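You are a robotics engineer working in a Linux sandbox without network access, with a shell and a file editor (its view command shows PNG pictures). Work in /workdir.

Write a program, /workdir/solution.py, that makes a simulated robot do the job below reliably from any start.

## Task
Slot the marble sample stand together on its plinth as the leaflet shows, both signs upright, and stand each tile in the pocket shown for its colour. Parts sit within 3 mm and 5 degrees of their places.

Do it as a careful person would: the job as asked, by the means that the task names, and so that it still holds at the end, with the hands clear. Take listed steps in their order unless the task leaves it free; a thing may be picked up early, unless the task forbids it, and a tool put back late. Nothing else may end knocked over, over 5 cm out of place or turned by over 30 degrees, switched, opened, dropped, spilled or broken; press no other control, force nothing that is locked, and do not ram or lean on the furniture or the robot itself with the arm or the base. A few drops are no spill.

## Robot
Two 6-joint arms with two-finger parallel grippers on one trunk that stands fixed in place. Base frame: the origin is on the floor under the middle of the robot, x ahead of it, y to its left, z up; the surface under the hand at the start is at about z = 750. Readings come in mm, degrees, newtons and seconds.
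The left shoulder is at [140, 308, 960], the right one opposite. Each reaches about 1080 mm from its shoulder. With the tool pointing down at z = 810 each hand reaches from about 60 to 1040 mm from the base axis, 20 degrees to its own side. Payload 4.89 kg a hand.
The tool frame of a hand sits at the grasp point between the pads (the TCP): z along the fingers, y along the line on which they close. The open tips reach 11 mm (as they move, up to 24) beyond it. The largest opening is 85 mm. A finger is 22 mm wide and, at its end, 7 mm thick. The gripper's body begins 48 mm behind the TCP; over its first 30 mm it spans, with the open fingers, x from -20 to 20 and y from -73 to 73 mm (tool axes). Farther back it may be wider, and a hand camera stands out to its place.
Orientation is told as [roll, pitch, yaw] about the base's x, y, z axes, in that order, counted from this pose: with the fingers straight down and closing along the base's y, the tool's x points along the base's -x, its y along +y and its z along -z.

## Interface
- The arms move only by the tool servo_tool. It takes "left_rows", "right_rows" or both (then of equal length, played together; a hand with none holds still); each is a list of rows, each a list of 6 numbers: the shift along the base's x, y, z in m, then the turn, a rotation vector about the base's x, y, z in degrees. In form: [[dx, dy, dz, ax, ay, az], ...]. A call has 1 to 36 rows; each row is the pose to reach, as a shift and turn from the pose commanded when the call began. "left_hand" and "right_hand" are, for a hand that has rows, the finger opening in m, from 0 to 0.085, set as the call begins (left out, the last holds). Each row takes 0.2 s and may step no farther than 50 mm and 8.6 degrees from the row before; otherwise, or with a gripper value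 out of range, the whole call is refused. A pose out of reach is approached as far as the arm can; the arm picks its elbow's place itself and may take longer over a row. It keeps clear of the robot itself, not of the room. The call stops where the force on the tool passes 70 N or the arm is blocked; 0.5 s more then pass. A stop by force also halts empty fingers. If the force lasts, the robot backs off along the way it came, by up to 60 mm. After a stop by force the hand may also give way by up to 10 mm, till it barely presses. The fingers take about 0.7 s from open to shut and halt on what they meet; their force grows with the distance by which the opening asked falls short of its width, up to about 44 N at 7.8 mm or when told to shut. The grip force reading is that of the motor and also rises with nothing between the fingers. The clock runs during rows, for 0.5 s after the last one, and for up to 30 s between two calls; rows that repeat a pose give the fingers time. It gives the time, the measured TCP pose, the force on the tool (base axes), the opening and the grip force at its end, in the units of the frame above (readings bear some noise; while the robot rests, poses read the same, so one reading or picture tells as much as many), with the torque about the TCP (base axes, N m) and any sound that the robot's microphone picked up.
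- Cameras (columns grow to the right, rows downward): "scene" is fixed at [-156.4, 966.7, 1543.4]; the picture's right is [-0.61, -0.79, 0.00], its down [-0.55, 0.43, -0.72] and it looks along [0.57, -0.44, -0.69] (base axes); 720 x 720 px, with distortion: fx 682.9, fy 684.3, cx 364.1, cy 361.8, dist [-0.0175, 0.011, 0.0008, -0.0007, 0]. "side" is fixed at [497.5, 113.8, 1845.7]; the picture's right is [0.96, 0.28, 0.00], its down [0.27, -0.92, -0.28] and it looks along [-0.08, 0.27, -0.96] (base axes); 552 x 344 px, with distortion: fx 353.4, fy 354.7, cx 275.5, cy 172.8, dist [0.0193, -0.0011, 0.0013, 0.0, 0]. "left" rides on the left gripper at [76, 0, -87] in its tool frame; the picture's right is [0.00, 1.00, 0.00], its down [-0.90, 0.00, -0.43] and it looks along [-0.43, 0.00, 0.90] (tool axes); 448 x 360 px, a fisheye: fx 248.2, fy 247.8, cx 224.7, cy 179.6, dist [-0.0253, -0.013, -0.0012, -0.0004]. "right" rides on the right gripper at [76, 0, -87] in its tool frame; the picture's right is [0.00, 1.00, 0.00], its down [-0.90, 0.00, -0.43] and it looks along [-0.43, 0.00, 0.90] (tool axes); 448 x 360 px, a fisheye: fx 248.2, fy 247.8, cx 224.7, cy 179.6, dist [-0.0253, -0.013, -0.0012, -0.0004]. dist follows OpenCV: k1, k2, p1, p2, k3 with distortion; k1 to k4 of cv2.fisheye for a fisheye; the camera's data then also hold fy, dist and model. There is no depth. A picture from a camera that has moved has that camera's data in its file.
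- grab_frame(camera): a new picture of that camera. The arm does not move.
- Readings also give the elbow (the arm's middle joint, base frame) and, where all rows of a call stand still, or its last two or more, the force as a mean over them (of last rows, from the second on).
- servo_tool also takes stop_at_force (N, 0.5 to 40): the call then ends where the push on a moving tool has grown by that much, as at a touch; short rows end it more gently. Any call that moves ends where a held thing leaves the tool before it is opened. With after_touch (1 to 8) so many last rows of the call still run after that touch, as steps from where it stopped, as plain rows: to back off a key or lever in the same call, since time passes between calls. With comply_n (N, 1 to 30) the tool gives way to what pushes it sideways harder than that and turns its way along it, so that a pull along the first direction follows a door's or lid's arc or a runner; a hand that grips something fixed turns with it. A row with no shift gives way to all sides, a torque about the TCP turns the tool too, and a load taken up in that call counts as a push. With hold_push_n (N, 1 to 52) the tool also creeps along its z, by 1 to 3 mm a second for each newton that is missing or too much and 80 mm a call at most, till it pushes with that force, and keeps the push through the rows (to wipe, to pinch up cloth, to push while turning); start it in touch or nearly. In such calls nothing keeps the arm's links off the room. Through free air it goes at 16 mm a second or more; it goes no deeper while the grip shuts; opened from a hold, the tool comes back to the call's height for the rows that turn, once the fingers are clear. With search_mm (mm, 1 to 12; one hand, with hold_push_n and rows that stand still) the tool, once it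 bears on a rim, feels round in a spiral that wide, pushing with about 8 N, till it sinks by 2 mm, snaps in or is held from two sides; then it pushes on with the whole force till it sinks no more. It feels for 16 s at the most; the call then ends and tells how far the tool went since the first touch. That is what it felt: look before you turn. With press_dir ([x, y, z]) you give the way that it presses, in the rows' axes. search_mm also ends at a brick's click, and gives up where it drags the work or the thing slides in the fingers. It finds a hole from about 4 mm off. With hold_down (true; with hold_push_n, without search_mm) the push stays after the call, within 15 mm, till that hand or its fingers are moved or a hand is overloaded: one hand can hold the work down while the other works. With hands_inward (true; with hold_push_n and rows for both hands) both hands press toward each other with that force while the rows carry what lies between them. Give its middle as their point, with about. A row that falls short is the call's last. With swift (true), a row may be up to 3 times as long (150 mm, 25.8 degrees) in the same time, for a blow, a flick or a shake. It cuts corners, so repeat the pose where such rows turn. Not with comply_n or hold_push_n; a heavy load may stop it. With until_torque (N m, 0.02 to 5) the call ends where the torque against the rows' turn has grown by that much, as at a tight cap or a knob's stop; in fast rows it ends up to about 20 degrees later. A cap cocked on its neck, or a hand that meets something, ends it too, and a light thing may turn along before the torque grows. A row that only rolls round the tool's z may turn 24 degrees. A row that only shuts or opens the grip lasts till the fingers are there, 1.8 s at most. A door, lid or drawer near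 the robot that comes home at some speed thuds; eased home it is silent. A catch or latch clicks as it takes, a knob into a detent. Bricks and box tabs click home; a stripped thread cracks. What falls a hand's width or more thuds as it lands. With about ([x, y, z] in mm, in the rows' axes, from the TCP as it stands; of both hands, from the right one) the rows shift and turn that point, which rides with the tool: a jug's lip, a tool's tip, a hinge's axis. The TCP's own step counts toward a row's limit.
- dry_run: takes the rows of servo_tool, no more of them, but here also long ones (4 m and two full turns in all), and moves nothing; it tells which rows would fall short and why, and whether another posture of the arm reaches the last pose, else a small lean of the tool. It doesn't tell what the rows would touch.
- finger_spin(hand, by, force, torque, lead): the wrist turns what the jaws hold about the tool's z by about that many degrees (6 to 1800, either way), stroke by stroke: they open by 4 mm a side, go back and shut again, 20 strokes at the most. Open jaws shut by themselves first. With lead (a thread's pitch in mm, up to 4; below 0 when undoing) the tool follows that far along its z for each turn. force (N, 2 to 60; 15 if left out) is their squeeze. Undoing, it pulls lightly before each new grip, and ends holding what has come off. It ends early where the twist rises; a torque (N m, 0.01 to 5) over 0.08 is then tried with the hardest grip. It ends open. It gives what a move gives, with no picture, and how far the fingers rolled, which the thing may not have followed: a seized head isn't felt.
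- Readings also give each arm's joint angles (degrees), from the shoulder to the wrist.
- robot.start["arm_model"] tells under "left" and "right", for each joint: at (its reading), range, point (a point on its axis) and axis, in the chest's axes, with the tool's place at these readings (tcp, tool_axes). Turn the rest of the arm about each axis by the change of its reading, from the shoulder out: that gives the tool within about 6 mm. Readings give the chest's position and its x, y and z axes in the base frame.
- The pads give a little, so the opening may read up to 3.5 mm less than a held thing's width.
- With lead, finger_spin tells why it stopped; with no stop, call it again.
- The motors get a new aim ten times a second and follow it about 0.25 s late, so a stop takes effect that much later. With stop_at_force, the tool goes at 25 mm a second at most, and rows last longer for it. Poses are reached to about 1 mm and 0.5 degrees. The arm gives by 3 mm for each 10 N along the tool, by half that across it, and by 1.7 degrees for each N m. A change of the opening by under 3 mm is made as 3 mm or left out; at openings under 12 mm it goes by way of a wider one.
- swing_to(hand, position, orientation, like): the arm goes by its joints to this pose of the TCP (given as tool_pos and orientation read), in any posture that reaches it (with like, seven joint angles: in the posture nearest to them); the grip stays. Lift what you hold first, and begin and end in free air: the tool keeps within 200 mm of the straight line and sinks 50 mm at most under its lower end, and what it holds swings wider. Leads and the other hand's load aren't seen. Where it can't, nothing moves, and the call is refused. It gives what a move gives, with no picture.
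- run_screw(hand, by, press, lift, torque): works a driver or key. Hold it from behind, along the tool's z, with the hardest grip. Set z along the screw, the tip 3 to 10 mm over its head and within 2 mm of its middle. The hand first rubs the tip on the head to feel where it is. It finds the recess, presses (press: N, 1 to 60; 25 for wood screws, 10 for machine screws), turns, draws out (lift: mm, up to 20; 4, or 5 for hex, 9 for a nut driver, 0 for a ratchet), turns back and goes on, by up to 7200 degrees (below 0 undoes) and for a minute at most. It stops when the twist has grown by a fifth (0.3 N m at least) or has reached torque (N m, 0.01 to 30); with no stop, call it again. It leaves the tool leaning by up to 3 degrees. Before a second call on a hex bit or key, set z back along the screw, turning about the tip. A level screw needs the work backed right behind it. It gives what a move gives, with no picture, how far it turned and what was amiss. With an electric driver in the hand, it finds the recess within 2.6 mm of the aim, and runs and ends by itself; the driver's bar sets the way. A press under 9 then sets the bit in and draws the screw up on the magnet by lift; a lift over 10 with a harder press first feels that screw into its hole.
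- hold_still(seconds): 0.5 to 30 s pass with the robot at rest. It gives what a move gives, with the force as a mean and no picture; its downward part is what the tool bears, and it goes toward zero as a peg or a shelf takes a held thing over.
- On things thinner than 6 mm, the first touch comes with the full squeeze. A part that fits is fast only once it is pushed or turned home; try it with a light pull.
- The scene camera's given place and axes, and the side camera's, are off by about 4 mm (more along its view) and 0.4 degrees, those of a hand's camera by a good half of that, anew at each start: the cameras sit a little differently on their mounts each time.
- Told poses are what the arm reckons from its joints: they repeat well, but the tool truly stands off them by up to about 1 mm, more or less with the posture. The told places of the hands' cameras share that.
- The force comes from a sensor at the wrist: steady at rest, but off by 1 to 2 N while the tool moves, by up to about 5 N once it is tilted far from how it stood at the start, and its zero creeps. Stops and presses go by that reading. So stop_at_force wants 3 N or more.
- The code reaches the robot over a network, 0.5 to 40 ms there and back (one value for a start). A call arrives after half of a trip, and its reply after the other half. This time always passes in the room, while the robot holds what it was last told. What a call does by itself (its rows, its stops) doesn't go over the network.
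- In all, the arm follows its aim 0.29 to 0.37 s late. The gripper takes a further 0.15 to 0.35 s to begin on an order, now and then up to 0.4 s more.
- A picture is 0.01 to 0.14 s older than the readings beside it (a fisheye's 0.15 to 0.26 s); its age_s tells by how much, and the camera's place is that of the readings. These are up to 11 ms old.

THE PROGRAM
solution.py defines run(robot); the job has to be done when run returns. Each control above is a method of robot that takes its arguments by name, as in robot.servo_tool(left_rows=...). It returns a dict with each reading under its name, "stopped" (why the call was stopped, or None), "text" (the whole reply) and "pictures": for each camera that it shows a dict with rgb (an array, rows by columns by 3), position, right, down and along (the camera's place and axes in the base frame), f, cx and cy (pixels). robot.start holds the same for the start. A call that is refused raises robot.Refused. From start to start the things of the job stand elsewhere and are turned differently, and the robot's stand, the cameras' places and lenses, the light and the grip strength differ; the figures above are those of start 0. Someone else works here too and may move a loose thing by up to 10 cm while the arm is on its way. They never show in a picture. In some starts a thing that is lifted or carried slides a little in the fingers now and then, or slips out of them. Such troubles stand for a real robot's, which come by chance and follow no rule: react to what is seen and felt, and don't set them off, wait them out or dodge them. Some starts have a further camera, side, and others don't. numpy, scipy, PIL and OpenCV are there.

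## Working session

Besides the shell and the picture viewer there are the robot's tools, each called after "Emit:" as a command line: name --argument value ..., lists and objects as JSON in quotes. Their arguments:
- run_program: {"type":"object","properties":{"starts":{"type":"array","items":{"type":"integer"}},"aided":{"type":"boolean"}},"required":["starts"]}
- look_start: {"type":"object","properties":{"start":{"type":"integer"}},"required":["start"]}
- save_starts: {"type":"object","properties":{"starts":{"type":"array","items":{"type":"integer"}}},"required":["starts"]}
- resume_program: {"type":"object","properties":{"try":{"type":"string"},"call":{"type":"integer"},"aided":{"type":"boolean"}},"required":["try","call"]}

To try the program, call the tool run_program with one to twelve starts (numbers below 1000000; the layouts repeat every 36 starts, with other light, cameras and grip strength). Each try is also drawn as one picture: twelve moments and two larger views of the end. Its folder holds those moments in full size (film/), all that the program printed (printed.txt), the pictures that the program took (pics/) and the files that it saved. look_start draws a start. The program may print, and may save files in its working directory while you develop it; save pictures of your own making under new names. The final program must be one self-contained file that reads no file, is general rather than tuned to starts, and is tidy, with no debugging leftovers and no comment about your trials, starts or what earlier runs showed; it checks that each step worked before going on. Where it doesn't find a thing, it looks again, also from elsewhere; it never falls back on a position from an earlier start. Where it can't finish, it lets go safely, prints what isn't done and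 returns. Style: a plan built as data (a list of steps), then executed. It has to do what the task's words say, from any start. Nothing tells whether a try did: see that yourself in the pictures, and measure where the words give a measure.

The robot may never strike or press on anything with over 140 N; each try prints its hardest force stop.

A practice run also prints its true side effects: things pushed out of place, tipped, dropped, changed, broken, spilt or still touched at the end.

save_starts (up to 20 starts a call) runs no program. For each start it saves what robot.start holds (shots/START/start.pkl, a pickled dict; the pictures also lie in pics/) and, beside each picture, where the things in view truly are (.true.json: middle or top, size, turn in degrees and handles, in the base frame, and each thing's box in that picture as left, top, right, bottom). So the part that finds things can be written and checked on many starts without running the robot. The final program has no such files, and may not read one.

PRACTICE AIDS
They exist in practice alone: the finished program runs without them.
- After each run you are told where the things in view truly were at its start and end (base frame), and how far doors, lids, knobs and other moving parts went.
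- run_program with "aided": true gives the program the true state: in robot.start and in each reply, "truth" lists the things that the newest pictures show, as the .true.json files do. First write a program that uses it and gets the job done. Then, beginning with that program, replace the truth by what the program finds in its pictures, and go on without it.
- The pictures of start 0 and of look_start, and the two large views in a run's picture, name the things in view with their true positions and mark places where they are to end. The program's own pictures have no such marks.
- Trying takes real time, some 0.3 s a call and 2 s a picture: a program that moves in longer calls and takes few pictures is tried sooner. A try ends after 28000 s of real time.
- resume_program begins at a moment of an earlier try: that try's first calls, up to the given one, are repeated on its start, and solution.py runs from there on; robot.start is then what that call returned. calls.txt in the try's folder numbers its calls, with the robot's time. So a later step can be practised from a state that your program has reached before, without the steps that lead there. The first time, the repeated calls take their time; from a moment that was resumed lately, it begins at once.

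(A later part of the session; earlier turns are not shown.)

```bash
cd /workdir; wc -l src/*.py *.py; cat src/a_geom.py src/b_parts.py
```

```text
   201 src/a_geom.py
   154 src/b_parts.py
   165 src/c_arm.py
   360 src/d_vision.py
   125 src/e_world.py
   200 src/f_scout.py
   156 src/g_grips.py
    34 src/h_plan.py
    12 _a.py
    24 _b.py
    17 _c.py
    50 base.py
     6 build.py
    25 dev_log.py
     6 dev_survey.py
    69 lib.py
    15 m1.py
    24 m2.py
    12 m3.py
    23 m4.py
    25 m5.py
    16 m6.py
    84 meas.py
    19 mock.py
    21 show.py
  1202 solution.py
    22 t1.py
     8 tr.py
  3075 total
import itertools
from dataclasses import dataclass
from functools import cache, cached_property

import cv2
import numpy as np
from scipy.optimize import least_squares, linear_sum_assignment
from scipy.spatial import cKDTree
from scipy.spatial.transform import Rotation

# ---------------------------------------------------------------- geometry (mm, degrees)

X, Y, Z = np.eye(3)


def unit(v):
    return v / (np.linalg.norm(v, axis=-1, keepdims=True) + 1e-12)


def dot(a, b):
    return np.einsum('...i,...i->...', a, b)


def angle_between(a, b):
    return np.degrees(np.arccos(np.clip(dot(a, b), -1, 1)))


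def turn(vector):
    """Rotation matrix of a rotation vector, or of many."""
    return Rotation.from_rotvec(np.array(vector, float), degrees=True).as_matrix()


def turn_of(matrix):
    """Rotation vector of a rotation matrix."""
    return Rotation.from_matrix(matrix[:3, :3]).as_rotvec(degrees=True)


def frame(position=(0, 0, 0), rotation=np.eye(3)):
    pose = np.zeros(np.broadcast_shapes(np.shape(position)[:-1], rotation.shape[:-2]) + (4, 4))
    pose[..., :3, :3], pose[..., :3, 3], pose[..., 3, 3] = rotation, position, 1
    return pose


def inverse(pose):
    return frame(-pose[:3, :3].T @ pose[:3, 3], pose[:3, :3].T)


def apply(pose, points):
    return np.asarray(points, float) @ pose[:3, :3].T + pose[:3, 3]


def shifted(pose, shift):
    return frame(pose[..., :3, 3] + shift, pose[..., :3, :3])


def gap(a, b):
    """Distance and angle between two poses."""
    cosine = (np.trace(a[:3, :3].T @ b[:3, :3]) - 1) / 2
    return np.linalg.norm(a[:3, 3] - b[:3, 3]), np.degrees(np.arccos(np.clip(cosine, -1, 1)))


def blend(a, b, share):
    return frame(a[:3, 3] + share * (b[:3, 3] - a[:3, 3]),
                 turn(share * turn_of(b[:3, :3] @ a[:3, :3].T)) @ a[:3, :3])


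def box(size, centre=(0, 0, 0)):
    return np.array([np.subtract(centre, np.divide(size, 2)), np.add(centre, np.divide(size, 2))])


def span(x, y, z):
    return np.array([x, y, z], float).T


class Shape:
    """A solid made of boxes with box-shaped cuts, sampled along its edges and faces."""

    def __init__(self, solids, cuts=(), step=3.0):
        every, self.step = np.array([*solids, *cuts]), step
        self.bounds = np.array([np.min(solids, axis=(0, 1)), np.max(solids, axis=(0, 1))])
        self.centre = self.bounds.mean(axis=0)
        self.size = self.bounds[1] - self.bounds[0]
        self.corners = np.array(list(itertools.product(*self.bounds.T)))
        self.grid = [np.unique(np.clip(every[:, :, k], *self.bounds[:, k]).round(4)) for k in range(3)]
        middles = np.stack(np.meshgrid(*[(g[1:] + g[:-1]) / 2 for g in self.grid], indexing='ij'), axis=-1)
        inside = ((middles[..., None, :] > every[:, 0]) & (middles[..., None, :] < every[:, 1])).all(axis=-1)
        self.cells = inside[..., :len(solids)].any(axis=-1) & ~inside[..., len(solids):].any(axis=-1)
        self.boxes = self._merge_cells()
        self.points, self.tangents, self.normals = self._sample_edges(step)
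        self.skin, self.skin_normals = self._sample_faces(2 * step)

    def _merge_cells(self):
        left, boxes = self.cells.copy(), []
        while left.any():
            low = np.argwhere(left)[0]
            high = low + 1
            for k in np.argsort(self.size):
                while high[k] < left.shape[k] and self.cells[tuple(map(slice, low, high + np.eye(3, dtype=int)[k]))].all():
                    high[k] += 1
            left[tuple(map(slice, low, high))] = False
            boxes.append([[g[i] for g, i in zip(self.grid, end)] for end in (low, high)])
        return np.array(boxes)

    def _sample_edges(self, step):
        points, tangents, normals, axes = [], [], [], np.eye(3)
        for k in range(3):
            i, j = (k + 1) % 3, (k + 2) % 3
            cells = np.pad(self.cells.transpose(i, j, k), ((1, 1), (1, 1), (0, 0)))
            for a, b in np.ndindex(len(self.grid[i]), len(self.grid[j])):
                around = cells[a:a + 2, b:b + 2].reshape(4, -1)
                start = 0
                for filled, run in itertools.groupby(map(tuple, around.T)):
                    end = start + len(list(run))
                    if sum(filled) == 1:
                        low, high = self.grid[k][start], self.grid[k][end]
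                        count = max(1, round((high - low) / step))
                        corner = filled.index(True)
                        for along in low + (np.arange(count) + 0.5) * (high - low) / count:
                            points.append(self.grid[i][a] * axes[i] + self.grid[j][b] * axes[j] + along * axes[k])
                            tangents.append(axes[k])
                            normals.append([axes[i] * (1 - 2 * (corner // 2)), axes[j] * (1 - 2 * (corner % 2))])
                    start = end
        return np.array(points), np.array(tangents), np.array(normals)

    def _sample_faces(self, step):
        points, normals = [], []
        counts = np.maximum(1, np.round(self.size / step)).astype(int)
        lines = [low + (np.arange(n) + 0.5) * size / n for low, size, n in zip(self.bounds[0], self.size, counts)]
        for k, sign in itertools.product(range(3), (-1, 1)):
            sheet = np.stack(np.meshgrid(*lines[:k], self.grid[k], *lines[k + 1:]), axis=-1).reshape(-1, 3)
            normal = sign * np.eye(3)[k]
            sheet = sheet[self.contains(sheet - 0.01 * normal) & ~self.contains(sheet + 0.01 * normal)]
            points.append(sheet)
            normals.append(np.tile(normal, (len(sheet), 1)))
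        return np.vstack(points), np.vstack(normals)

    def contains(self, points):
        return ((points[:, None] >= self.boxes[:, 0]) & (points[:, None] <= self.boxes[:, 1])).all(axis=2).any(axis=1)


def blocks(boxes, pose=np.eye(4), margin=0.0):
    """Oriented boxes, each as its middle, its three axes and its half sizes."""
    boxes = np.asarray(boxes, float)
    axes = np.broadcast_to(pose[:3, :3].T, (len(boxes), 3, 3))
    return np.concatenate([apply(pose, boxes.mean(axis=1))[:, None], axes,
                           (boxes[:, 1:] - boxes[:, :1]) / 2 + margin], axis=1)


def beam(start, end, width, height, across):
    """An oriented box along a line, or many."""
    start, end, across = np.broadcast_arrays(start, end, across)
    along, length = unit(end - start), np.linalg.norm(end - start, axis=-1)
    half = np.stack(np.broadcast_arrays(length, width, height), axis=-1) / 2
    return np.stack([(start + end) / 2, along, across, np.cross(along, across), half], axis=-2)


def moved(solids, poses):
    """The oriented boxes taken to a pose, or to each of many."""
    turned = solids[..., :4, :] @ np.swapaxes(poses[..., None, :3, :3], -1, -2)
    turned[..., 0, :] += poses[..., None, :3, 3]
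    return np.concatenate([turned, np.broadcast_to(solids[..., 4:, :], turned[..., :1, :].shape)], axis=-2)


def extents(solids):
    return (np.abs(solids[..., 1:4, :]) * solids[..., 4, :, None]).sum(axis=-2)


def clearance(moving, fixed, sweep=(0, 0, 0), limit=10.0):
    """For each set of moving boxes, the least room (up to limit) from the fixed ones while it shifts by sweep."""
    shape, count = moving.shape[:-3], moving.shape[-3]
    sweep = np.repeat(np.broadcast_to(sweep, shape + (3,)).reshape(-1, 3), count, axis=0)
    moving = moving.reshape(-1, 5, 3)
    middles, reach, sizes = moving[:, 0] + sweep / 2, extents(moving) + np.abs(sweep) / 2 + limit, extents(fixed)
    near = np.ones((len(moving), len(fixed)), bool)
    for k in range(3):
        near &= np.abs(fixed[:, 0, k] - middles[:, k, None]) < reach[:, k, None] + sizes[:, k]
    i, j = np.nonzero(near)

    def room(axes):
        spare = np.abs(axes @ (fixed[j, 0] - middles[i])[..., None]) - np.abs(axes @ sweep[i, :, None]) / 2
        for solids in (moving[i], fixed[j]):
            spare -= np.abs(axes @ solids[:, 1:4].transpose(0, 2, 1)) @ solids[:, 4, :, None]
        lengths = np.sqrt(dot(axes, axes))
        return np.where(lengths > 1e-3, spare[..., 0] / (lengths + 1e-9), -np.inf).max(axis=1)

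    rooms = room(np.hstack([moving[i, 1:4], fixed[j, 1:4]]))
    i, j, rooms = i[rooms < limit], j[rooms < limit], rooms[rooms < limit]
    way = unit(sweep[i, None])
    crossed = np.cross(np.hstack([moving[i, 1:4], way])[:, :, None], np.hstack([fixed[j, 1:4], way])[:, None])
    least = np.full(len(moving) // count, float(limit))
    np.minimum.at(least, i // count, np.maximum(rooms, room(crossed.reshape(-1, 16, 3))))
    return least.reshape(shape)


def hidden(solids, eye, points):
    """Which of the points the oriented boxes hide from the eye."""
    axes, sizes = solids[:, 1:4].transpose(1, 0, 2), solids[:, 4].T[..., None] - 0.02
    scale = 1 / (np.float32(axes) @ np.float32(points - eye).T + 1e-9)
    middle, half = np.float32(dot(axes, solids[:, 0] - eye))[..., None] * scale, np.float32(sizes) * np.abs(scale)
    enter, leave = (middle - half).max(axis=0), (middle + half).min(axis=0)
    return ((enter < leave) & (leave > 0) & (enter < 0.998)).any(axis=0)
# ---------------------------------------------------------------- the kit
# Every part has its origin in the middle of its foot: x to the right, y to the back, z up.

TABLE_Z = 750.0
PLAY = 1.2
PLINTH_TOP, SIDE_SLOT, PLATE_SLOT, POCKET, NOTCH = 20.0, 12.0, 10.0, 15.0, 8.0
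TRAY_TOP, TRAY_SLOT = 12.0, 8.0
SIDE_X, SIDE_Y, PLATE_Y = 108.0, 5.75, -64.75
SEATS = [(-44.0, 22.0), (-8.0, 46.0), (28.0, 70.0)]
FORK = (53.5, 136.0)
POCKETS_X = (-66.0, 0.0, 66.0)
CHART_SCALE, LEAFLET_LEAN, LEAFLET_FOOT = 0.465, 60.0, 8.0


def standing(size, x=0.0, y=0.0, z=0.0):
    return box(size, (x, y, z + size[2] / 2))


def notches():
    return [standing((10 + PLAY, 30, NOTCH), x) for x in (-SIDE_X, SIDE_X)]


def leaflet_shape():
    """The sheet, with its view from above as a flat relief whose middle is the origin."""
    rows = [y + SIDE_Y for y, _ in SEATS]
    chart = [standing((260, 146.5, 0.4))] + [standing((244, 22, 0.8), 0, y) for y in rows]
    tiles = [standing((55, 13, 1), x, y, 0.4) for y in rows for x in POCKETS_X]
    return Shape([span((-314, 106), (-45, 252), (-0.5, 0)), *CHART_SCALE * np.array(chart)], CHART_SCALE * np.array(tiles))


@dataclass(eq=False)
class Kind:
    """What is known of a part: its shape, colour, half turns that leave it the same, and where to hold it."""
    shape: Shape
    colour: tuple
    flips: tuple = ()
    holds: tuple = ()
    stance: tuple = (0, 0, 0)

    @cached_property
    def symmetries(self):
        middle = frame(self.shape.centre)
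        return [np.eye(4)] + [middle @ frame(rotation=turn(180 * axis)) @ inverse(middle) for axis in self.flips]

    @cached_property
    def attitudes(self):
        """The part's poses on a level surface at the origin, the upright one first."""
        rotations = turn([self.stance, 90 * X, -90 * X, 180 * X, 90 * Y, -90 * Y])
        return [frame((*-(r @ self.shape.centre)[:2], -(self.shape.corners @ r[2]).min()), r) for r in rotations]

    @cached_property
    def rests(self):
        """The attitudes that look different from each other."""
        poses = []
        for pose in self.attitudes:
            if not any(np.allclose((pose @ symmetry)[2, :3], p[2, :3]) for symmetry in self.symmetries for p in poses):
                poses.append(pose)
        return poses

    @cached_property
    def pivot(self):
        """The centre of mass."""
        boxes = self.shape.boxes
        return np.average(boxes.mean(axis=1), axis=0, weights=np.prod(boxes[:, 1] - boxes[:, 0], axis=1))

    @cached_property
    def stands(self):
        """The attitudes in which the part stands by itself, each with the lean that would tip it."""
        found = []
        for pose in self.attitudes:
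            points, middle = apply(pose, self.shape.points), apply(pose, self.pivot)
            foot = points[points[:, 2] < 0.01, :2] - middle[:2]
            found.append((pose, np.degrees(np.arctan2(min(*foot.max(axis=0), *-foot.min(axis=0)), middle[2]))))
        return [(pose, tipping) for pose, tipping in found if tipping > 3]


PLINTH = Kind(
    Shape([standing((260, 146.5, PLINTH_TOP))],
          [standing((10 + PLAY, 125 + PLAY, SIDE_SLOT), x, SIDE_Y, PLINTH_TOP - SIDE_SLOT) for x in (-SIDE_X, SIDE_X)]
          + [standing((90 + PLAY, 5 + PLAY, PLATE_SLOT), 0, PLATE_Y, PLINTH_TOP - PLATE_SLOT)]),
    colour=(86, 92, 87))
PLATE = Kind(
    Shape([standing((90, 5, 26))], step=2), colour=(100, 74, 22), flips=(Z,),
    holds=[(Y, [(x, 0, z) for x in (-30, -15, 0, 15, 30) for z in (9, 13, 17)]),
           (Z, [(x, y, 13) for x in (-25, 0, 25) for y in (-8, -2, 2, 8)])])
SIDE = Kind(
    Shape([span((-5, 5), (front, 62.5), (0, top)) for front, top in ((-62.5, 30), (-26, 54), (10, 78), (44.5, 150))],
          [standing((12, 22 + PLAY, 150), 0, y, z) for y, z in SEATS] + [standing((12, 6 + PLAY, 50), 0, *FORK)]),
    colour=(60, 39, 22),
    holds=[(X, [(0, 26, 50), (0, 14, 52), (0, 0, 30), (0, -10, 28), (0, 45, 55), (0, 45, 35),
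                (0, 53.5, 120), (0, 53.5, 100), (0, 57, 120), (0, 50, 120), (0, 57, 90), (0, 50, 90)]),
           (Y, [(x, 53.5, z) for x in (-3, 3, -8, 8) for z in (95, 120)])])
RAIL = Kind(
    Shape([standing((244, 22, 25))],
          [standing((54 + PLAY, 12 + PLAY, POCKET), x, 0, 25 - POCKET) for x in POCKETS_X] + notches()),
    colour=(140, 118, 74), flips=(Z,),
    holds=[(Y, [(x, 0, z) for x in (-85, -60, -30, 0, 30, 60, 85) for z in (8, 12.5, 17)]),
           (Z, [(x, y, 12.5) for x in (-60, -33, 33, 60) for y in (-3, 0, 3)])])
HEADER = Kind(
    Shape([standing((244, 6, 50))], notches()), colour=(36, 46, 30), flips=(Z,),
    holds=[(Y, [(x, 0, z) for x in (-85, -60, -35, 0, 35, 60, 85) for z in (18, 25, 32)]),
           (Z, [(x, y, 25) for x in (-60, -30, 30, 60) for y in (-8, -2, 2, 8)])])
TILE_SHAPE = Shape([standing((54, 12, 60))], step=2)
TILE_HOLDS = [(X, [(0, y, z) for y in (-3, 0, 3) for z in (12, 15, 24, 30, 36, 45, 48)]),
              (Y, [(0, 0, z) for z in (20, 30, 40)])]
TILES = {name: Kind(TILE_SHAPE, colour, (X, Y, Z), TILE_HOLDS) for name, colour in {
    'white': (160, 145, 122), 'pink': (175, 125, 110), 'yellow': (165, 132, 36),
    'red': (112, 40, 26), 'green': (46, 90, 56), 'blue': (54, 74, 105),
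    'orange': (150, 80, 25), 'purple': (82, 56, 86), 'black': (42, 41, 33)}.items()}
TRAYS = [Kind(Shape([standing((260, depth, TRAY_TOP))], step=6), colour=(125, 97, 55), flips=(Z,)) for depth in (298, 282)]
LEAFLET = Kind(leaflet_shape(), colour=(150, 132, 108), stance=LEAFLET_LEAN * X)


@dataclass(eq=False)
class Thing:
    """A body with its pose, told from its parent: the plinth, a hand, or nothing for the base frame."""
    name: str
    kind: Kind = None
    local: np.ndarray = None
    parent: object = None
    shown: np.ndarray = None

    @property
    def known(self):
        return self.local is not None

    @property
    def pose(self):
        return self.local if self.parent is None else self.parent.pose @ self.local

    @property
    def centre(self):
        return apply(self.pose, self.kind.shape.centre)

    @property
    def heights(self):
        return apply(self.pose, self.kind.shape.corners)[:, 2]

    @property
    def solids(self):
        return blocks(self.kind.shape.boxes, self.pose)

    @property
    def floor(self):
        """The height below which a loose part may be hidden in a slot of its tray."""
        sunk = self.kind.holds and self.parent is None and np.ptp(self.heights) > 2 * TRAY_SLOT
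        return self.heights.min() + TRAY_SLOT + 1 if sunk else 0.0

    def near(self, other, distance):
        sizes = sum(np.linalg.norm(thing.kind.shape.size) for thing in (self, other))
        return np.linalg.norm(self.centre - other.centre) < distance + sizes / 2

    def put(self, pose, parent=None):
        self.parent, self.local = parent, pose if parent is None else inverse(parent.pose) @ pose
```

```bash
cd /workdir; cat src/c_arm.py src/d_vision.py
```

```text
# ---------------------------------------------------------------- the arms

UPPER_ARM, FOREARM, WRIST_OFFSET, WRIST_LINK, HAND_LENGTH = 425.0, 392.0, 134.0, 100.0, 242.0
LONGEST_SPAN, WIDEST_ROLL, FULL_OPENING = 804.0, 171.0, 85.0
TOOL_DOWN = np.diag([-1.0, 1.0, -1.0])
CAMERA_MOUNT = frame((76, 0, -87), turn(-25.5 * Y) @ turn(90 * Z))


class Trouble(Exception):
    """A move that cannot be made or did not go as planned."""


class NoWay(Trouble):
    """No safe path was found; nothing has been touched."""


def tip_reach(opening):
    """How far the finger tips stand beyond the TCP."""
    return np.sqrt(57.5 ** 2 - (opening / 2 - 5.7) ** 2) - 33


@cache
def gripper(opening, caution=1.0):
    """The hand as oriented boxes in the tool frame, its camera last; caution scales the room kept round them."""
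    inner, tip = opening / 2, tip_reach(opening)
    solids = []
    for sign in (-1, 1):
        def finger(x, near, far, back, front, margin):
            return blocks([span((-x, x), sorted((sign * (inner + near), sign * (inner + far))),
                                (tip - back, tip - front))], margin=margin * caution)[0]

        def link(start, end, width, thickness, margin):
            return beam((0, sign * start[0], start[1]), (0, sign * end[0], end[1]),
                        width + 2 * margin * caution, thickness + 2 * margin * caution, X)

        solids += [finger(11, 0, 7.5, 37.5, 0, 0.9), finger(7.5, 7.5, 13.5, 42, 5, 0.9),
                   link((inner + 9, tip - 7.5), (inner + 27.5, tip - 49.5), 15, 10, 0.9),
                   link((inner + 8, tip - 40), (14, -60), 39, 14, 1.5),
                   link((inner + 24, tip - 44), (60 + inner / 8, -76), 28, 16, 2)]
    body = [span((-20, 20), (-35, 35), (-78, -48)), span((-20, 20), (-73, 73), (-90, -64)),
            span((-32, 32), (-55, 55), (-105, -78)), span((-57, -32), (-20, 20), (-122, -82)),
            span((-42, 42), (-42, 42), (-300, -100)), span((38, 100), (-18, 18), (-135, -100)),
            span((70, 100), (-18, 18), (-120, -80))]
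    return np.vstack([solids, blocks(body, margin=4 * caution)])


def line(start, end, step=45.0, angle=8.0):
    """Rows along the straight way between two poses, without the first."""
    distance, rotation = gap(start, end)
    count = int(max(1, np.ceil(distance / step), np.ceil(rotation / angle)))
    return [blend(start, end, k / count) for k in range(1, count + 1)]


def swing(start, end, long_way):
    """Rows between two poses that tilt the tool directly and roll it one way round or the other."""
    axis = np.cross(start[:3, 2], end[:3, 2])
    tilt = unit(axis) * np.degrees(np.arctan2(np.linalg.norm(axis), start[:3, 2] @ end[:3, 2]))
    roll = turn_of((turn(tilt) @ start[:3, :3]).T @ end[:3, :3])[2]
    roll -= np.copysign(360, roll) * long_way
    shift = end[:3, 3] - start[:3, 3]
    count = int(max(1, np.ceil(np.linalg.norm(shift) / 42), np.ceil(np.hypot(np.linalg.norm(tilt), roll) / 7.2)))
    shares = np.arange(1, count + 1)[:, None] / count
    return list(frame(start[:3, 3] + shares * shift, turn(shares * tilt) @ start[:3, :3] @ turn(shares * roll * Z)))


class Arm:
    """One arm: its kinematics, its latest readings and the pose last commanded (aim)."""

    def __init__(self, robot, name):
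        self.robot, self.name = robot, name
        self.base = np.add(robot.start['arm_model'][name]['point'][0], robot.start['chest position'])
        self.outward = 1 if name == 'left' else -1
        self.home = frame(self.base + (400, -self.outward * WRIST_OFFSET, 140), TOOL_DOWN)
        self.camera = Thing('camera', local=CAMERA_MOUNT, parent=self)
        self.balance, self.calibrated = np.ones(3), False
        self.read(robot.start)
        self.aim = self.pose

    def read(self, reply):
        def reading(key):
            return np.array(reply[f'{self.name}_{key}'], float)

        rotation = Rotation.from_euler('xyz', reading('orientation'), degrees=True).as_matrix() @ TOOL_DOWN
        self.pose = frame(reading('tool_pos'), rotation)
        self.force, self.moment = reading('contact_force'), reading('moment')
        self.opening = float(np.clip(reading('grip_width'), 0, FULL_OPENING))

    def posture(self, poses):
        """Inverse kinematics with the elbow up, for one tool pose or many."""
        way = poses[..., :3, 2]
        wrist = poses[..., :3, 3] - HAND_LENGTH * way - self.base
        radius = np.maximum(np.hypot(wrist[..., 0], wrist[..., 1]), WRIST_OFFSET)
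        azimuth = np.arctan2(wrist[..., 1], wrist[..., 0]) + self.outward * np.arcsin(WRIST_OFFSET / radius)
        out = np.stack([np.cos(azimuth), np.sin(azimuth), 0 * azimuth], axis=-1)
        across = np.cross(Z, out)
        link = unit(np.cross(way, across))
        knuckle = wrist - WRIST_LINK * link
        ahead, up = dot(knuckle, out), knuckle[..., 2]
        stretch = np.hypot(ahead, up)
        opened = np.arccos(np.clip((UPPER_ARM ** 2 + stretch ** 2 - FOREARM ** 2) / (2 * UPPER_ARM * stretch), -1, 1))
        shoulder = np.arctan2(ahead, up) - opened
        elbow = UPPER_ARM * (np.sin(shoulder)[..., None] * out + np.cos(shoulder)[..., None] * Z)
        forearm = np.arctan2(ahead - dot(elbow, out), up - elbow[..., 2])
        return dict(out=out, across=across, link=link, knuckle=knuckle, elbow=elbow, stretch=stretch, ahead=ahead,
                    bend=np.degrees(forearm - np.arctan2(-link[..., 2], dot(link, out))),
                    lean=np.degrees(np.arcsin(np.clip(dot(way, across), -1, 1))),
                    roll=np.degrees(np.arctan2(dot(np.cross(link, poses[..., :3, 0]), way),
                                               -dot(link, poses[..., :3, 0]))))

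    def slack(self, poses):
        """How far the poses are from the arm's limits, roughly in degrees; below zero they are out of reach."""
        p = self.posture(poses)
        return np.min([(LONGEST_SPAN - p['stretch']) / 3, (p['stretch'] - 170) / 3, (p['ahead'] - 90) / 3,
                       WIDEST_ROLL - np.abs(p['roll']), 62 - np.abs(p['lean']), p['bend'] + 10, 215 - p['bend']], axis=0)

    def within_reach(self, poses):
        """The poses, drawn in toward the shoulder where the arm is too short for them."""
        for _ in range(3):
            p = self.posture(poses)
            farthest = np.sqrt(np.maximum((LONGEST_SPAN - 1) ** 2 - p['knuckle'][..., 2] ** 2, 0))
            poses = shifted(poses, -np.maximum(p['ahead'] - farthest, 0)[..., None] * p['out'])
        return poses

    def links(self, poses, margin=8.0):
        """The elbow's half of the upper arm, the forearm and the two wrist housings as oriented boxes."""
        p = self.posture(poses)
        across, link, elbow, knuckle = p['across'], p['link'], self.base + p['elbow'], self.base + p['knuckle']
        aside, past = -self.outward * WRIST_OFFSET * across, 55 * unit(p['elbow'])
        parts = [((self.base + elbow) / 2 + aside, elbow + aside + past, 120, across), (elbow, knuckle - aside, 86, across),
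                 (knuckle - 1.4 * aside, knuckle, 80, link), (knuckle - 55 * link, knuckle + WRIST_LINK * link, 80, across)]
        return np.stack([beam(a, b, size + 2 * margin, size + 2 * margin, side) for a, b, size, side in parts], axis=-3)

    def solids(self, poses, hand):
        return np.concatenate([moved(hand, poses), self.links(poses)], axis=-3)

    def play(self, poses, opening=None, rest=0, **options):
        """Goes through the poses, one a row, and rests for so many rows; tells why it was stopped, if it was."""
        poses = list(poses) or [self.aim]
        poses += [poses[-1]] * rest
        if opening is not None:
            options[f'{self.name}_hand'] = float(np.clip(opening, 0, FULL_OPENING)) / 1000
        while poses:
            count = next((k for k, pose in enumerate(poses[:36]) if gap(self.aim, pose)[1] > 100), 36)
            rows = np.array([[*(pose[:3, 3] - self.aim[:3, 3]).round(1) / 1000,
                              *turn_of(pose[:3, :3] @ self.aim[:3, :3].T).round(2)] for pose in poses[:count]])
            poses = poses[count:]
            reply = self.robot.servo_tool(**{f'{self.name}_rows': rows.tolist()}, **options)
            options.pop(f'{self.name}_hand', None)
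            self.read(reply)
            self.aim = frame(self.aim[:3, 3] + 1000 * rows[-1, :3], turn(rows[-1, 3:]) @ self.aim[:3, :3])
            if reply['stopped']:
                self.aim = self.pose
                return reply['stopped']
        return None

    def go(self, poses, opening=None, rest=0, **options):
        """Like play, where any stop is trouble."""
        stopped = self.play(poses, opening, rest, **options)
        if stopped:
            raise Trouble(f'the {self.name} arm was stopped: {stopped}')

    def settle(self):
        """In free air, draws the tracked aim toward what is measured, so that errors don't pile up."""
        distance, angle = gap(self.aim, self.pose)
        self.aim = blend(self.aim, self.pose, 0.2 if distance < 1.5 and angle < 0.8 else 1.0)
# ---------------------------------------------------------------- vision

BINS = 8


class View:
    """A picture with its lens and, for a hand's camera, the pose and shape of the hand."""

    def __init__(self, picture, arm=None):
        self.rgb = picture['rgb'] * np.float32(arm.balance if arm else 1)
        self.focal = np.array([picture['f'], picture.get('fy', picture['f'])], np.float32)
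        self.middle = np.array([picture['cx'], picture['cy']], np.float32)
        self.distortion = [float(k) for k in picture.get('dist', [0] * 5)]
        self.fisheye = picture.get('model') == 'fisheye'
        if arm:
            self.tool, self.camera = arm.pose, arm.camera
            self.fingers = moved(gripper(round(arm.opening + 1.5), 0)[:-2], arm.pose)
        else:
            axes = Rotation.from_matrix(np.transpose([picture[k] for k in ('right', 'down', 'along')])).as_matrix()
            self.tool, self.camera = frame(picture['position'], axes), Thing('camera', local=np.eye(4))
            self.fingers = np.zeros((0, 5, 3))

    @property
    def pose(self):
        return self.tool @ self.camera.local

    @property
    def eye(self):
        return self.pose[:3, 3]

    def bent(self, angle):
        a, k = angle * angle, self.distortion
        return angle * (1 + a * (k[0] + a * (k[1] + a * (k[2] + a * k[3]))))

    def distorted(self, x, y):
        r, k = x * x + y * y, self.distortion
        scale = 1 + r * (k[0] + r * (k[1] + r * k[4]))
        return (x * scale + 2 * k[2] * x * y + k[3] * (r + 2 * x * x),
                y * scale + 2 * k[3] * x * y + k[2] * (r + 2 * y * y))

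    def project(self, points):
        pose = self.pose.astype(points.dtype)
        x, y, z = pose[:3, :3].T @ points.reshape(-1, 3).T - (pose[:3, 3] @ pose[:3, :3])[:, None]
        if self.fisheye:
            radius = np.sqrt(x * x + y * y) + 1e-6
            scale = self.bent(np.minimum(np.arctan2(radius, z), 1.4)) / radius
            x, y = x * scale, y * scale
        else:
            z = np.maximum(z, 0.4 * np.hypot(x, y) + 1e-6)
            x, y = self.distorted(x / z, y / z)
        pixels = np.stack([x * self.focal[0] + self.middle[0], y * self.focal[1] + self.middle[1]], axis=-1)
        return pixels.reshape(points.shape[:-1] + (2,))

    def rays(self, pixels):
        seen = (pixels - self.middle) / self.focal
        if self.fisheye:
            radius = angle = np.linalg.norm(seen, axis=1) + 1e-9
            for _ in range(6):
                angle = np.minimum(angle + radius - self.bent(angle), 1.4)
            rays = np.column_stack([seen * (np.sin(angle) / radius)[:, None], np.cos(angle)])
        else:
            flat = seen
            for _ in range(6):
                flat = flat + seen - np.column_stack(self.distorted(*flat.T))
            rays = unit(np.column_stack([flat, np.ones(len(flat))]))
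        return rays @ self.pose[:3, :3].T

    def framed(self, pixels, border=5):
        height, width = self.rgb.shape[:2]
        u, v = pixels[..., 0], pixels[..., 1]
        inside = (u > border) & (u < width - 1 - border) & (v > border) & (v < height - 1 - border)
        if self.fisheye:
            inside &= np.hypot(u - self.middle[0], v - self.middle[1]) < 0.98 * self.focal[0] - border
        return inside

    def colours(self, pixels):
        spots = pixels.reshape(-1, 1 if pixels.ndim == 2 else pixels.shape[-2], 2).astype(np.float32)
        return cv2.remap(self.rgb, spots, None, cv2.INTER_CUBIC).reshape(pixels.shape[:-1] + (3,))

    @cached_property
    def usable(self):
        """The pixels that show the room and not the hand."""
        height, width = self.rgb.shape[:2]
        pixels = np.stack(np.meshgrid(np.arange(0, width, 4) + 1.5, np.arange(0, height, 4) + 1.5), axis=-1)
        free = self.framed(pixels, 1)
        if len(self.fingers):
            free &= ~hidden(self.fingers, self.eye, self.eye + 300 * self.rays(pixels.reshape(-1, 2))).reshape(free.shape)
        free = cv2.resize(free.astype(np.uint8), (width, height), interpolation=cv2.INTER_NEAREST)
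        return cv2.erode(free, np.ones((5, 5), np.uint8)) > 0

    @cached_property
    def edges(self):
        """For each pixel, how much of an edge it is (0 to 1) and the angle of the edge's normal."""
        smooth = cv2.GaussianBlur(self.rgb, (0, 0), 0.7)
        gx, gy = (cv2.Sobel(smooth, cv2.CV_32F, *order, scale=1 / 8) for order in ((1, 0), (0, 1)))
        double, mixed, power = (cv2.GaussianBlur(m, (0, 0), 0.7) for m in
                                (dot(gx, gx) - dot(gy, gy), 2 * dot(gx, gy), dot(gx, gx) + dot(gy, gy)))
        angle = np.arctan2(mixed, double) / 2
        slope = np.sqrt(dot(gx, gx) + dot(gy, gy))
        u, v = np.meshgrid(*(np.arange(n, dtype=np.float32) for n in slope.shape[::-1]))
        crest = np.all([slope >= 0.97 * cv2.remap(slope, u + k * np.cos(angle), v + k * np.sin(angle), cv2.INTER_LINEAR)
                        for k in (-1, 1)], axis=0)
        straight = np.hypot(double, mixed) / (power + 1e-3)
        strength = np.clip((slope - 2) / (3 + 0.08 * smooth.mean(axis=2)), 0, 1) * straight * crest * self.usable
        return strength.astype(np.float32), angle

    @cached_property
    def responses(self):
        """How well an edge of each direction is matched at each pixel: coarse, middling and fine."""
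        strength, angle = self.edges
        layers = np.stack([strength * np.maximum(np.cos(2 * (angle - np.pi * k / BINS)), 0) ** 2
                           for k in range(BINS)], axis=-1).astype(np.float32)
        levels = []
        for fade, steps in ((0.85, 5), (0.75, 3), (0.55, 2)):
            spread = layers
            for k in range(steps):
                kernel = cv2.getStructuringElement(cv2.MORPH_RECT if k % 2 else cv2.MORPH_CROSS, (3, 3))
                spread = np.maximum(spread, fade * cv2.dilate(spread, kernel))
            levels.append((255 * cv2.GaussianBlur(spread, (0, 0), 0.6)).astype(np.uint8))
        return levels


def likeness(pixels, colour):
    """How well the pixels match a colour under any likely light, from 0 to 1."""
    colour = np.array(colour, np.float32)
    gain = np.clip(pixels @ colour / (colour @ colour), 0.42, 2.1)[..., None]
    error = pixels - gain * colour
    washed_out = (pixels.max(axis=-1) > 235) & (colour.max() > 130)
    spread = 4 + np.where(washed_out, 0.2, 0.085) * gain[..., 0] * np.linalg.norm(colour)
    return np.exp(-0.5 * dot(error, error) / spread ** 2).astype(np.float32)


class Finder:
    """Scores and improves guesses (x, y, z, yaw) at where a part rests in one attitude."""

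    def __init__(self, kind, rest, views, heights, random, taken=()):
        self.rest, self.views, self.heights, self.random = rest, views, heights, random
        shape, rotation = kind.shape, rest[:3, :3]
        self.period = 180 if any(abs(rotation[2] @ axis) > 0.99 for axis in kind.flips) else 360
        points, normals = apply(rest, shape.points), shape.normals @ rotation.T
        skin, skin_normals = apply(rest, shape.skin), shape.skin_normals @ rotation.T
        lowest = points[:, 2].min() + min(0.3 * np.ptp(points[:, 2]), TRAY_SLOT + 1)
        solids = blocks(shape.boxes, rest)
        eyes = [apply(rest, shape.centre) + 400 * turn(a * Z) @ (0.6, 0, 0.8) for a in range(0, 360, 45)]

        def choose(spots, count):
            shown = np.mean([~hidden(solids, eye, spots) for eye in eyes], axis=0)
            good = np.flatnonzero((shown > 0.3) & (spots[:, 2] > lowest))
            return good[np.linspace(0, len(good) - 1, min(count, len(good))).astype(int)]

        edge, face = choose(points, 64), choose(skin, 32)
        self.points, self.tangents, self.normals = points[edge], (shape.tangents @ rotation.T)[edge], normals[edge]
        self.skin, self.skin_normals = skin[face], skin_normals[face]
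        self.likeness = [likeness(cv2.GaussianBlur(view.rgb, (0, 0), 0.6), kind.colour) for view in views]
        for (view, match), thing in itertools.product(zip(views, self.likeness), taken):
            pixels = view.project(apply(thing.pose, thing.kind.shape.points))
            cv2.fillConvexPoly(match, cv2.convexHull(pixels.astype(np.int32)), 0.2)

    def pose(self, guess):
        return frame(guess[:3], turn(guess[3] * Z)) @ self.rest

    def seeds(self, count, around, radius):
        """Guesses that lay a level edge of the part on an edge of its colour in a picture."""
        guesses = []
        for view, match in zip(self.views, self.likeness):
            strength, angle = view.edges
            weight = strength * cv2.dilate(match, np.ones((5, 5), np.uint8)) ** 2
            v, u = np.nonzero(weight > 0.1)
            pixels = np.column_stack([u, v]).astype(float)
            along = np.column_stack([-np.sin(angle[v, u]), np.cos(angle[v, u])])
            rays, beside = view.rays(pixels), view.rays(pixels + along)
            rays, beside = (r / np.maximum(-r[:, 2:], 1e-3) for r in (rays, beside))
            ground = view.eye + rays * (view.eye[2] - self.heights[0] - self.points[:, 2].mean())
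            weight = weight[v, u] * (np.linalg.norm(ground[:, :2] - around[:2], axis=1) < radius + np.abs(self.points).max())
            if weight.sum() < 3:
                continue
            number = int(min(count, 60 * weight.sum()))
            i = self.random.choice(len(weight), number, p=weight / weight.sum())
            j = self.random.choice(np.flatnonzero(np.abs(self.tangents[:, 2]) < 0.01), number)
            z, way = self.random.choice(self.heights, number), beside[i] - rays[i]
            yaw = (np.arctan2(way[:, 1], way[:, 0]) - np.arctan2(self.tangents[j, 1], self.tangents[j, 0])
                   + np.pi * self.random.integers(2, size=number))
            spot = view.eye + rays[i] * (view.eye[2] - z - self.points[j, 2])[:, None]
            spot -= np.einsum('nij,nj->ni', turn(np.degrees(yaw)[:, None] * Z), self.points[j])
            found = np.column_stack([spot, np.degrees(yaw)])
            found = found[np.linalg.norm(found[:, :2] - around[:2], axis=1) < radius]
            guesses.append(found[np.argsort(-self.score(found, 0, [view]))[:400]])
        return np.vstack(guesses) if guesses else np.zeros((0, 4))

    def score(self, guesses, level, only=None):
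        """The share of the part's edges and faces that the pictures bear out."""
        guesses = guesses.astype(np.float32)
        rotations = turn(guesses[:, 3:] * Z).astype(np.float32)
        sums = np.zeros((4, len(guesses)))

        def placed(points):
            return np.tensordot(rotations, points.astype(np.float32), (2, 1)).transpose(0, 2, 1) + guesses[:, None, :3]

        points, ahead, skin = placed(self.points), placed(self.points + self.tangents), placed(self.skin)
        for view, match in zip(self.views, self.likeness):
            if only and view not in only:
                continue
            eye = np.einsum('nji,nj->ni', rotations, view.eye - guesses[:, :3])
            size = np.array(match.shape[::-1]) - 1

            def look_up(pixels, facing):
                u, v = np.moveaxis(np.clip(pixels + 0.5, 0, size).astype(np.int32), -1, 0)
                return v, u, facing & view.usable[v, u] & (u > 0) & (v > 0) & (u < size[0]) & (v < size[1])

            pixels = view.project(points)
            way = view.project(ahead) - pixels
            distance = np.linalg.norm(eye, axis=1)[:, None]
            fronts = [eye @ n.T - dot(n, self.points) > 0.02 * distance for n in self.normals.transpose(1, 0, 2)]
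            v, u, seen = look_up(pixels, fronts[0] | fronts[1])
            direction = np.rint(np.arctan2(way[..., 0], -way[..., 1]) * (BINS / np.pi)).astype(np.int32) % BINS
            weight = seen * np.hypot(way[..., 0], way[..., 1]) * np.where(fronts[0] & fronts[1], 0.5, 1)
            sums[:2] += dot(weight, view.responses[level][v, u, direction]) / 255, weight.sum(axis=1)
            facing = (eye @ self.skin_normals.T - dot(self.skin_normals, self.skin)) / distance
            v, u, seen = look_up(view.project(skin), facing > 0.2)
            weight = seen * facing * view.focal[0] / distance
            sums[2:] += dot(weight, match[v, u]), weight.sum(axis=1)
        return sums[0] / (sums[1] + 0.08 * len(self.points)) * np.sqrt(sums[2] / (sums[3] + 0.02 * len(self.skin)))

    def search(self, around, radius, count=6000):
        """The best few poses, with their scores."""
        guesses = self.seeds(count, around, radius)
        reach = np.abs(self.points[:, :2]).max()
        for level, keep, spread in ((0, 40, 6), (0, 24, 4), (1, 12, 3), (1, 8, 2), (2, 6, 1.2), (2, 6, 0.6)):
            if not len(guesses):
                return []
            guesses = self.distinct(guesses, self.score(guesses, level), keep, reach)
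            for _ in range(2):
                steps = self.random.normal(size=(len(guesses), 30, 4)) * spread * (1, 1, 0.5, 57 / reach)
                steps *= self.random.random(steps.shape) < 0.6
                steps[:, 0] = 0
                tried = guesses[:, None] + steps
                tried[..., 2] = np.clip(tried[..., 2], min(self.heights) - 3, max(self.heights) + 3)
                best = self.score(tried.reshape(-1, 4), level).reshape(len(guesses), -1).argmax(axis=1)
                guesses = tried[np.arange(len(tried)), best]
        return [(score, self.pose(guess)) for score, guess in zip(self.score(guesses, 2), guesses)]

    def distinct(self, guesses, scores, keep, reach):
        guesses, kept = guesses[np.argsort(-scores)], []
        while len(guesses) and len(kept) < keep:
            kept.append(guesses[0])
            apart = np.linalg.norm(guesses[:, :3] - guesses[0, :3], axis=1)
            turned = np.abs(np.sin(np.pi * (guesses[:, 3] - guesses[0, 3]) / self.period))
            guesses = guesses[apart + reach * turned > 6 + 0.06 * reach]
        return np.array(kept)


def nearest_edges(view, pixels, normals, radius):
    """For each pixel, the offset along its normal to the likeliest edge, and how clear that edge is (0 to 1)."""
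    steps = np.arange(-radius - 1, radius + 1.01, 0.5)
    along = normals[:, ::-1] * (-1, 1)
    spots = pixels[:, None] + steps[:, None] * normals[:, None]
    profile = np.mean([view.colours(spots + side * along[:, None]) for side in (-1.2, 0, 1.2)], axis=0)
    slope = np.linalg.norm(profile[:, 2:] - profile[:, :-2], axis=2)
    peaks = (slope[:, 1:-1] >= slope[:, 2:]) & (slope[:, 1:-1] > slope[:, :-2])
    merit = peaks * np.sqrt(slope[:, 1:-1]) * np.exp(-(steps[2:-2] / radius) ** 2)
    rows, best = np.arange(len(pixels)), merit.argmax(axis=1) + 1
    a, b, c = (slope[rows, best + k] for k in (-1, 0, 1))
    offsets = steps[best + 1] + np.clip(0.25 * (a - c) / (a - 2 * b + c - 1e-9), -0.25, 0.25)
    return offsets, peaks.any(axis=1) * np.clip((b - 3) / (6 + 0.12 * profile.mean(axis=(1, 2))), 0, 1)


def outline(view, things):
    """For each thing, its edge points that the picture shows apart from other edges."""
    solids = np.vstack([view.fingers] + [thing.solids for thing in things])
    owners = np.concatenate([np.full(len(thing.kind.shape.points), k) for k, thing in enumerate(things)])
    numbers = np.concatenate([np.arange(len(thing.kind.shape.points)) for thing in things])
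    points = np.vstack([apply(thing.pose, thing.kind.shape.points) for thing in things])
    tangents = np.vstack([thing.kind.shape.tangents @ thing.pose[:3, :3].T for thing in things])
    pixels = view.project(points)
    ways = view.project(points + tangents) - pixels
    floors = np.array([thing.floor for thing in things])[owners]
    shown = np.flatnonzero(view.framed(pixels, 7) & (np.linalg.norm(ways, axis=1) > 0.15) & (points[:, 2] > floors))
    shown = shown[~hidden(solids, view.eye, points[shown])]
    pairs = shown[cKDTree(pixels[shown]).query_pairs(4.0, output_type='ndarray')]
    i, j = np.vstack([pairs, pairs[:, ::-1]]).T
    ways, apart = unit(ways), pixels[j] - pixels[i]
    crowded = ((np.abs(apart[:, 0] * ways[i, 1] - apart[:, 1] * ways[i, 0]) < 2.0) & (np.abs(dot(ways[i], ways[j])) > 0.8)
               & (np.linalg.norm(np.cross(points[j] - points[i], tangents[i]), axis=1) > 1.0))
    shown = np.setdiff1d(shown, i[crowded])
    return {thing: numbers[shown[owners[shown] == k]] for k, thing in enumerate(things)}


def refine(views, things, freedom, radii=(4, 3, 2, 1.5, 1.5)):
    """Moves the free things and cameras till the things' edges lie on those of the pictures.

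    freedom gives for each how far it may be off: shifts and turns along the axes of its parent.
    Returns for each thing the share of its outline that is matched, and that outline's length in pixels.
    """
    free = list(freedom)
    stiffness = 1 / np.concatenate([freedom[body] for body in free]) ** 2
    total = np.zeros(6 * len(free))

    def pivot(body):
        return np.zeros(3) if body.kind and isinstance(body.parent, Arm) else body.local[:3, 3]

    for stage, radius in enumerate(radii):
        if stage in (0, len(radii) - 2):
            outlines = [outline(view, things) for view in views]
        rows = []
        for view, shown in zip(views, outlines):
            for thing, chosen in shown.items():
                movers = [body for body in (thing, thing.parent, view.camera) if body in freedom]
                if not movers or len(chosen) < 3:
                    continue
                points = apply(thing.pose, thing.kind.shape.points[chosen])
                pixels = view.project(points)
                flow = (view.project(points[:, None] + 0.1 * np.eye(3)) - pixels[:, None]) / 0.1
                ways = np.einsum('nk,nkj->nj', thing.kind.shape.tangents[chosen] @ thing.pose[:3, :3].T, flow)
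                normals = unit(ways[:, ::-1] * (-1, 1))
                pull, slope = dot(flow, normals[:, None]), np.zeros((len(points), len(free), 6))
                for body in movers:
                    parent = view.tool if body is view.camera else body.parent.pose if body.parent else np.eye(4)
                    local = (-pull if body is view.camera else pull) @ parent[:3, :3]
                    lever = apply(inverse(parent), points) - pivot(body)
                    slope[:, free.index(body)] = np.hstack([local, np.radians(np.cross(lever, local))])
                sights = (view.eye - points) @ thing.pose[:3, :3]
                creases = (dot(thing.kind.shape.normals[chosen], sights[:, None]) > 0).all(axis=1)
                rows.append((slope.reshape(len(points), -1), *nearest_edges(view, pixels, normals, radius), creases,
                             np.linalg.norm(ways, axis=1) * thing.kind.shape.step, [things.index(thing)] * len(points)))
        if not rows:
            return {thing: (0.0, 0.0) for thing in things}
        slopes, offsets, clear, creases, lengths, owners = map(np.concatenate, zip(*rows))
        step = np.zeros_like(total)
        for _ in range(6):
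            weights = clear * np.minimum(lengths / 2, 2) / (1 + ((offsets - slopes @ step) / (radius / 4)) ** 2) ** 1.5
            step = np.linalg.solve((slopes.T * weights) @ slopes + np.diag(stiffness),
                                   (slopes.T * weights) @ offsets - stiffness * total)
        total += step
        for body, change in zip(free, step.reshape(-1, 6)):
            body.local = frame(pivot(body) + change[:3], turn(change[3:])) @ frame(-pivot(body)) @ body.local
    matched = lengths * np.minimum(2 * clear, 1) * np.exp(-((offsets - slopes @ step) / 0.8) ** 2)
    lengths = np.where(creases, matched + 0.3 * (lengths - matched), lengths)
    return {thing: (matched[owners == k].sum() / (lengths[owners == k].sum() + 1e-6), lengths[owners == k].sum())
            for k, thing in enumerate(things)}


def surface(thing, views, things):
    """The colours that the pictures show on the thing's faces, and the area of picture that each stands for."""
    solids = np.vstack([other.solids for other in things])
    points, normals = apply(thing.pose, thing.kind.shape.skin), thing.kind.shape.skin_normals @ thing.pose[:3, :3].T
    colours, areas = [np.zeros((1, 3))], [[1e-6]]
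    for view in views:
        pixels, facing = view.project(points), dot(normals, unit(view.eye - points))
        shown = np.flatnonzero(view.framed(pixels) & (facing > 0.25) & (points[:, 2] > thing.floor))
        shown = shown[~hidden(np.vstack([solids, view.fingers]), view.eye, points[shown])]
        if len(shown):
            colours.append(view.colours(pixels[shown]))
            areas.append(facing[shown] * (view.focal[0] / np.linalg.norm(view.eye - points[shown], axis=1)) ** 2)
    return np.vstack(colours), np.concatenate(areas)


def colour_gap(a, b):
    """How far two colours are apart, with little regard to how brightly they are lit."""
    ratio = np.log((np.maximum(a, 0) + 8) / np.add(b, 8))
    return np.hypot(ratio.mean() / 0.6, np.linalg.norm(ratio - ratio.mean()) / 0.1)
```

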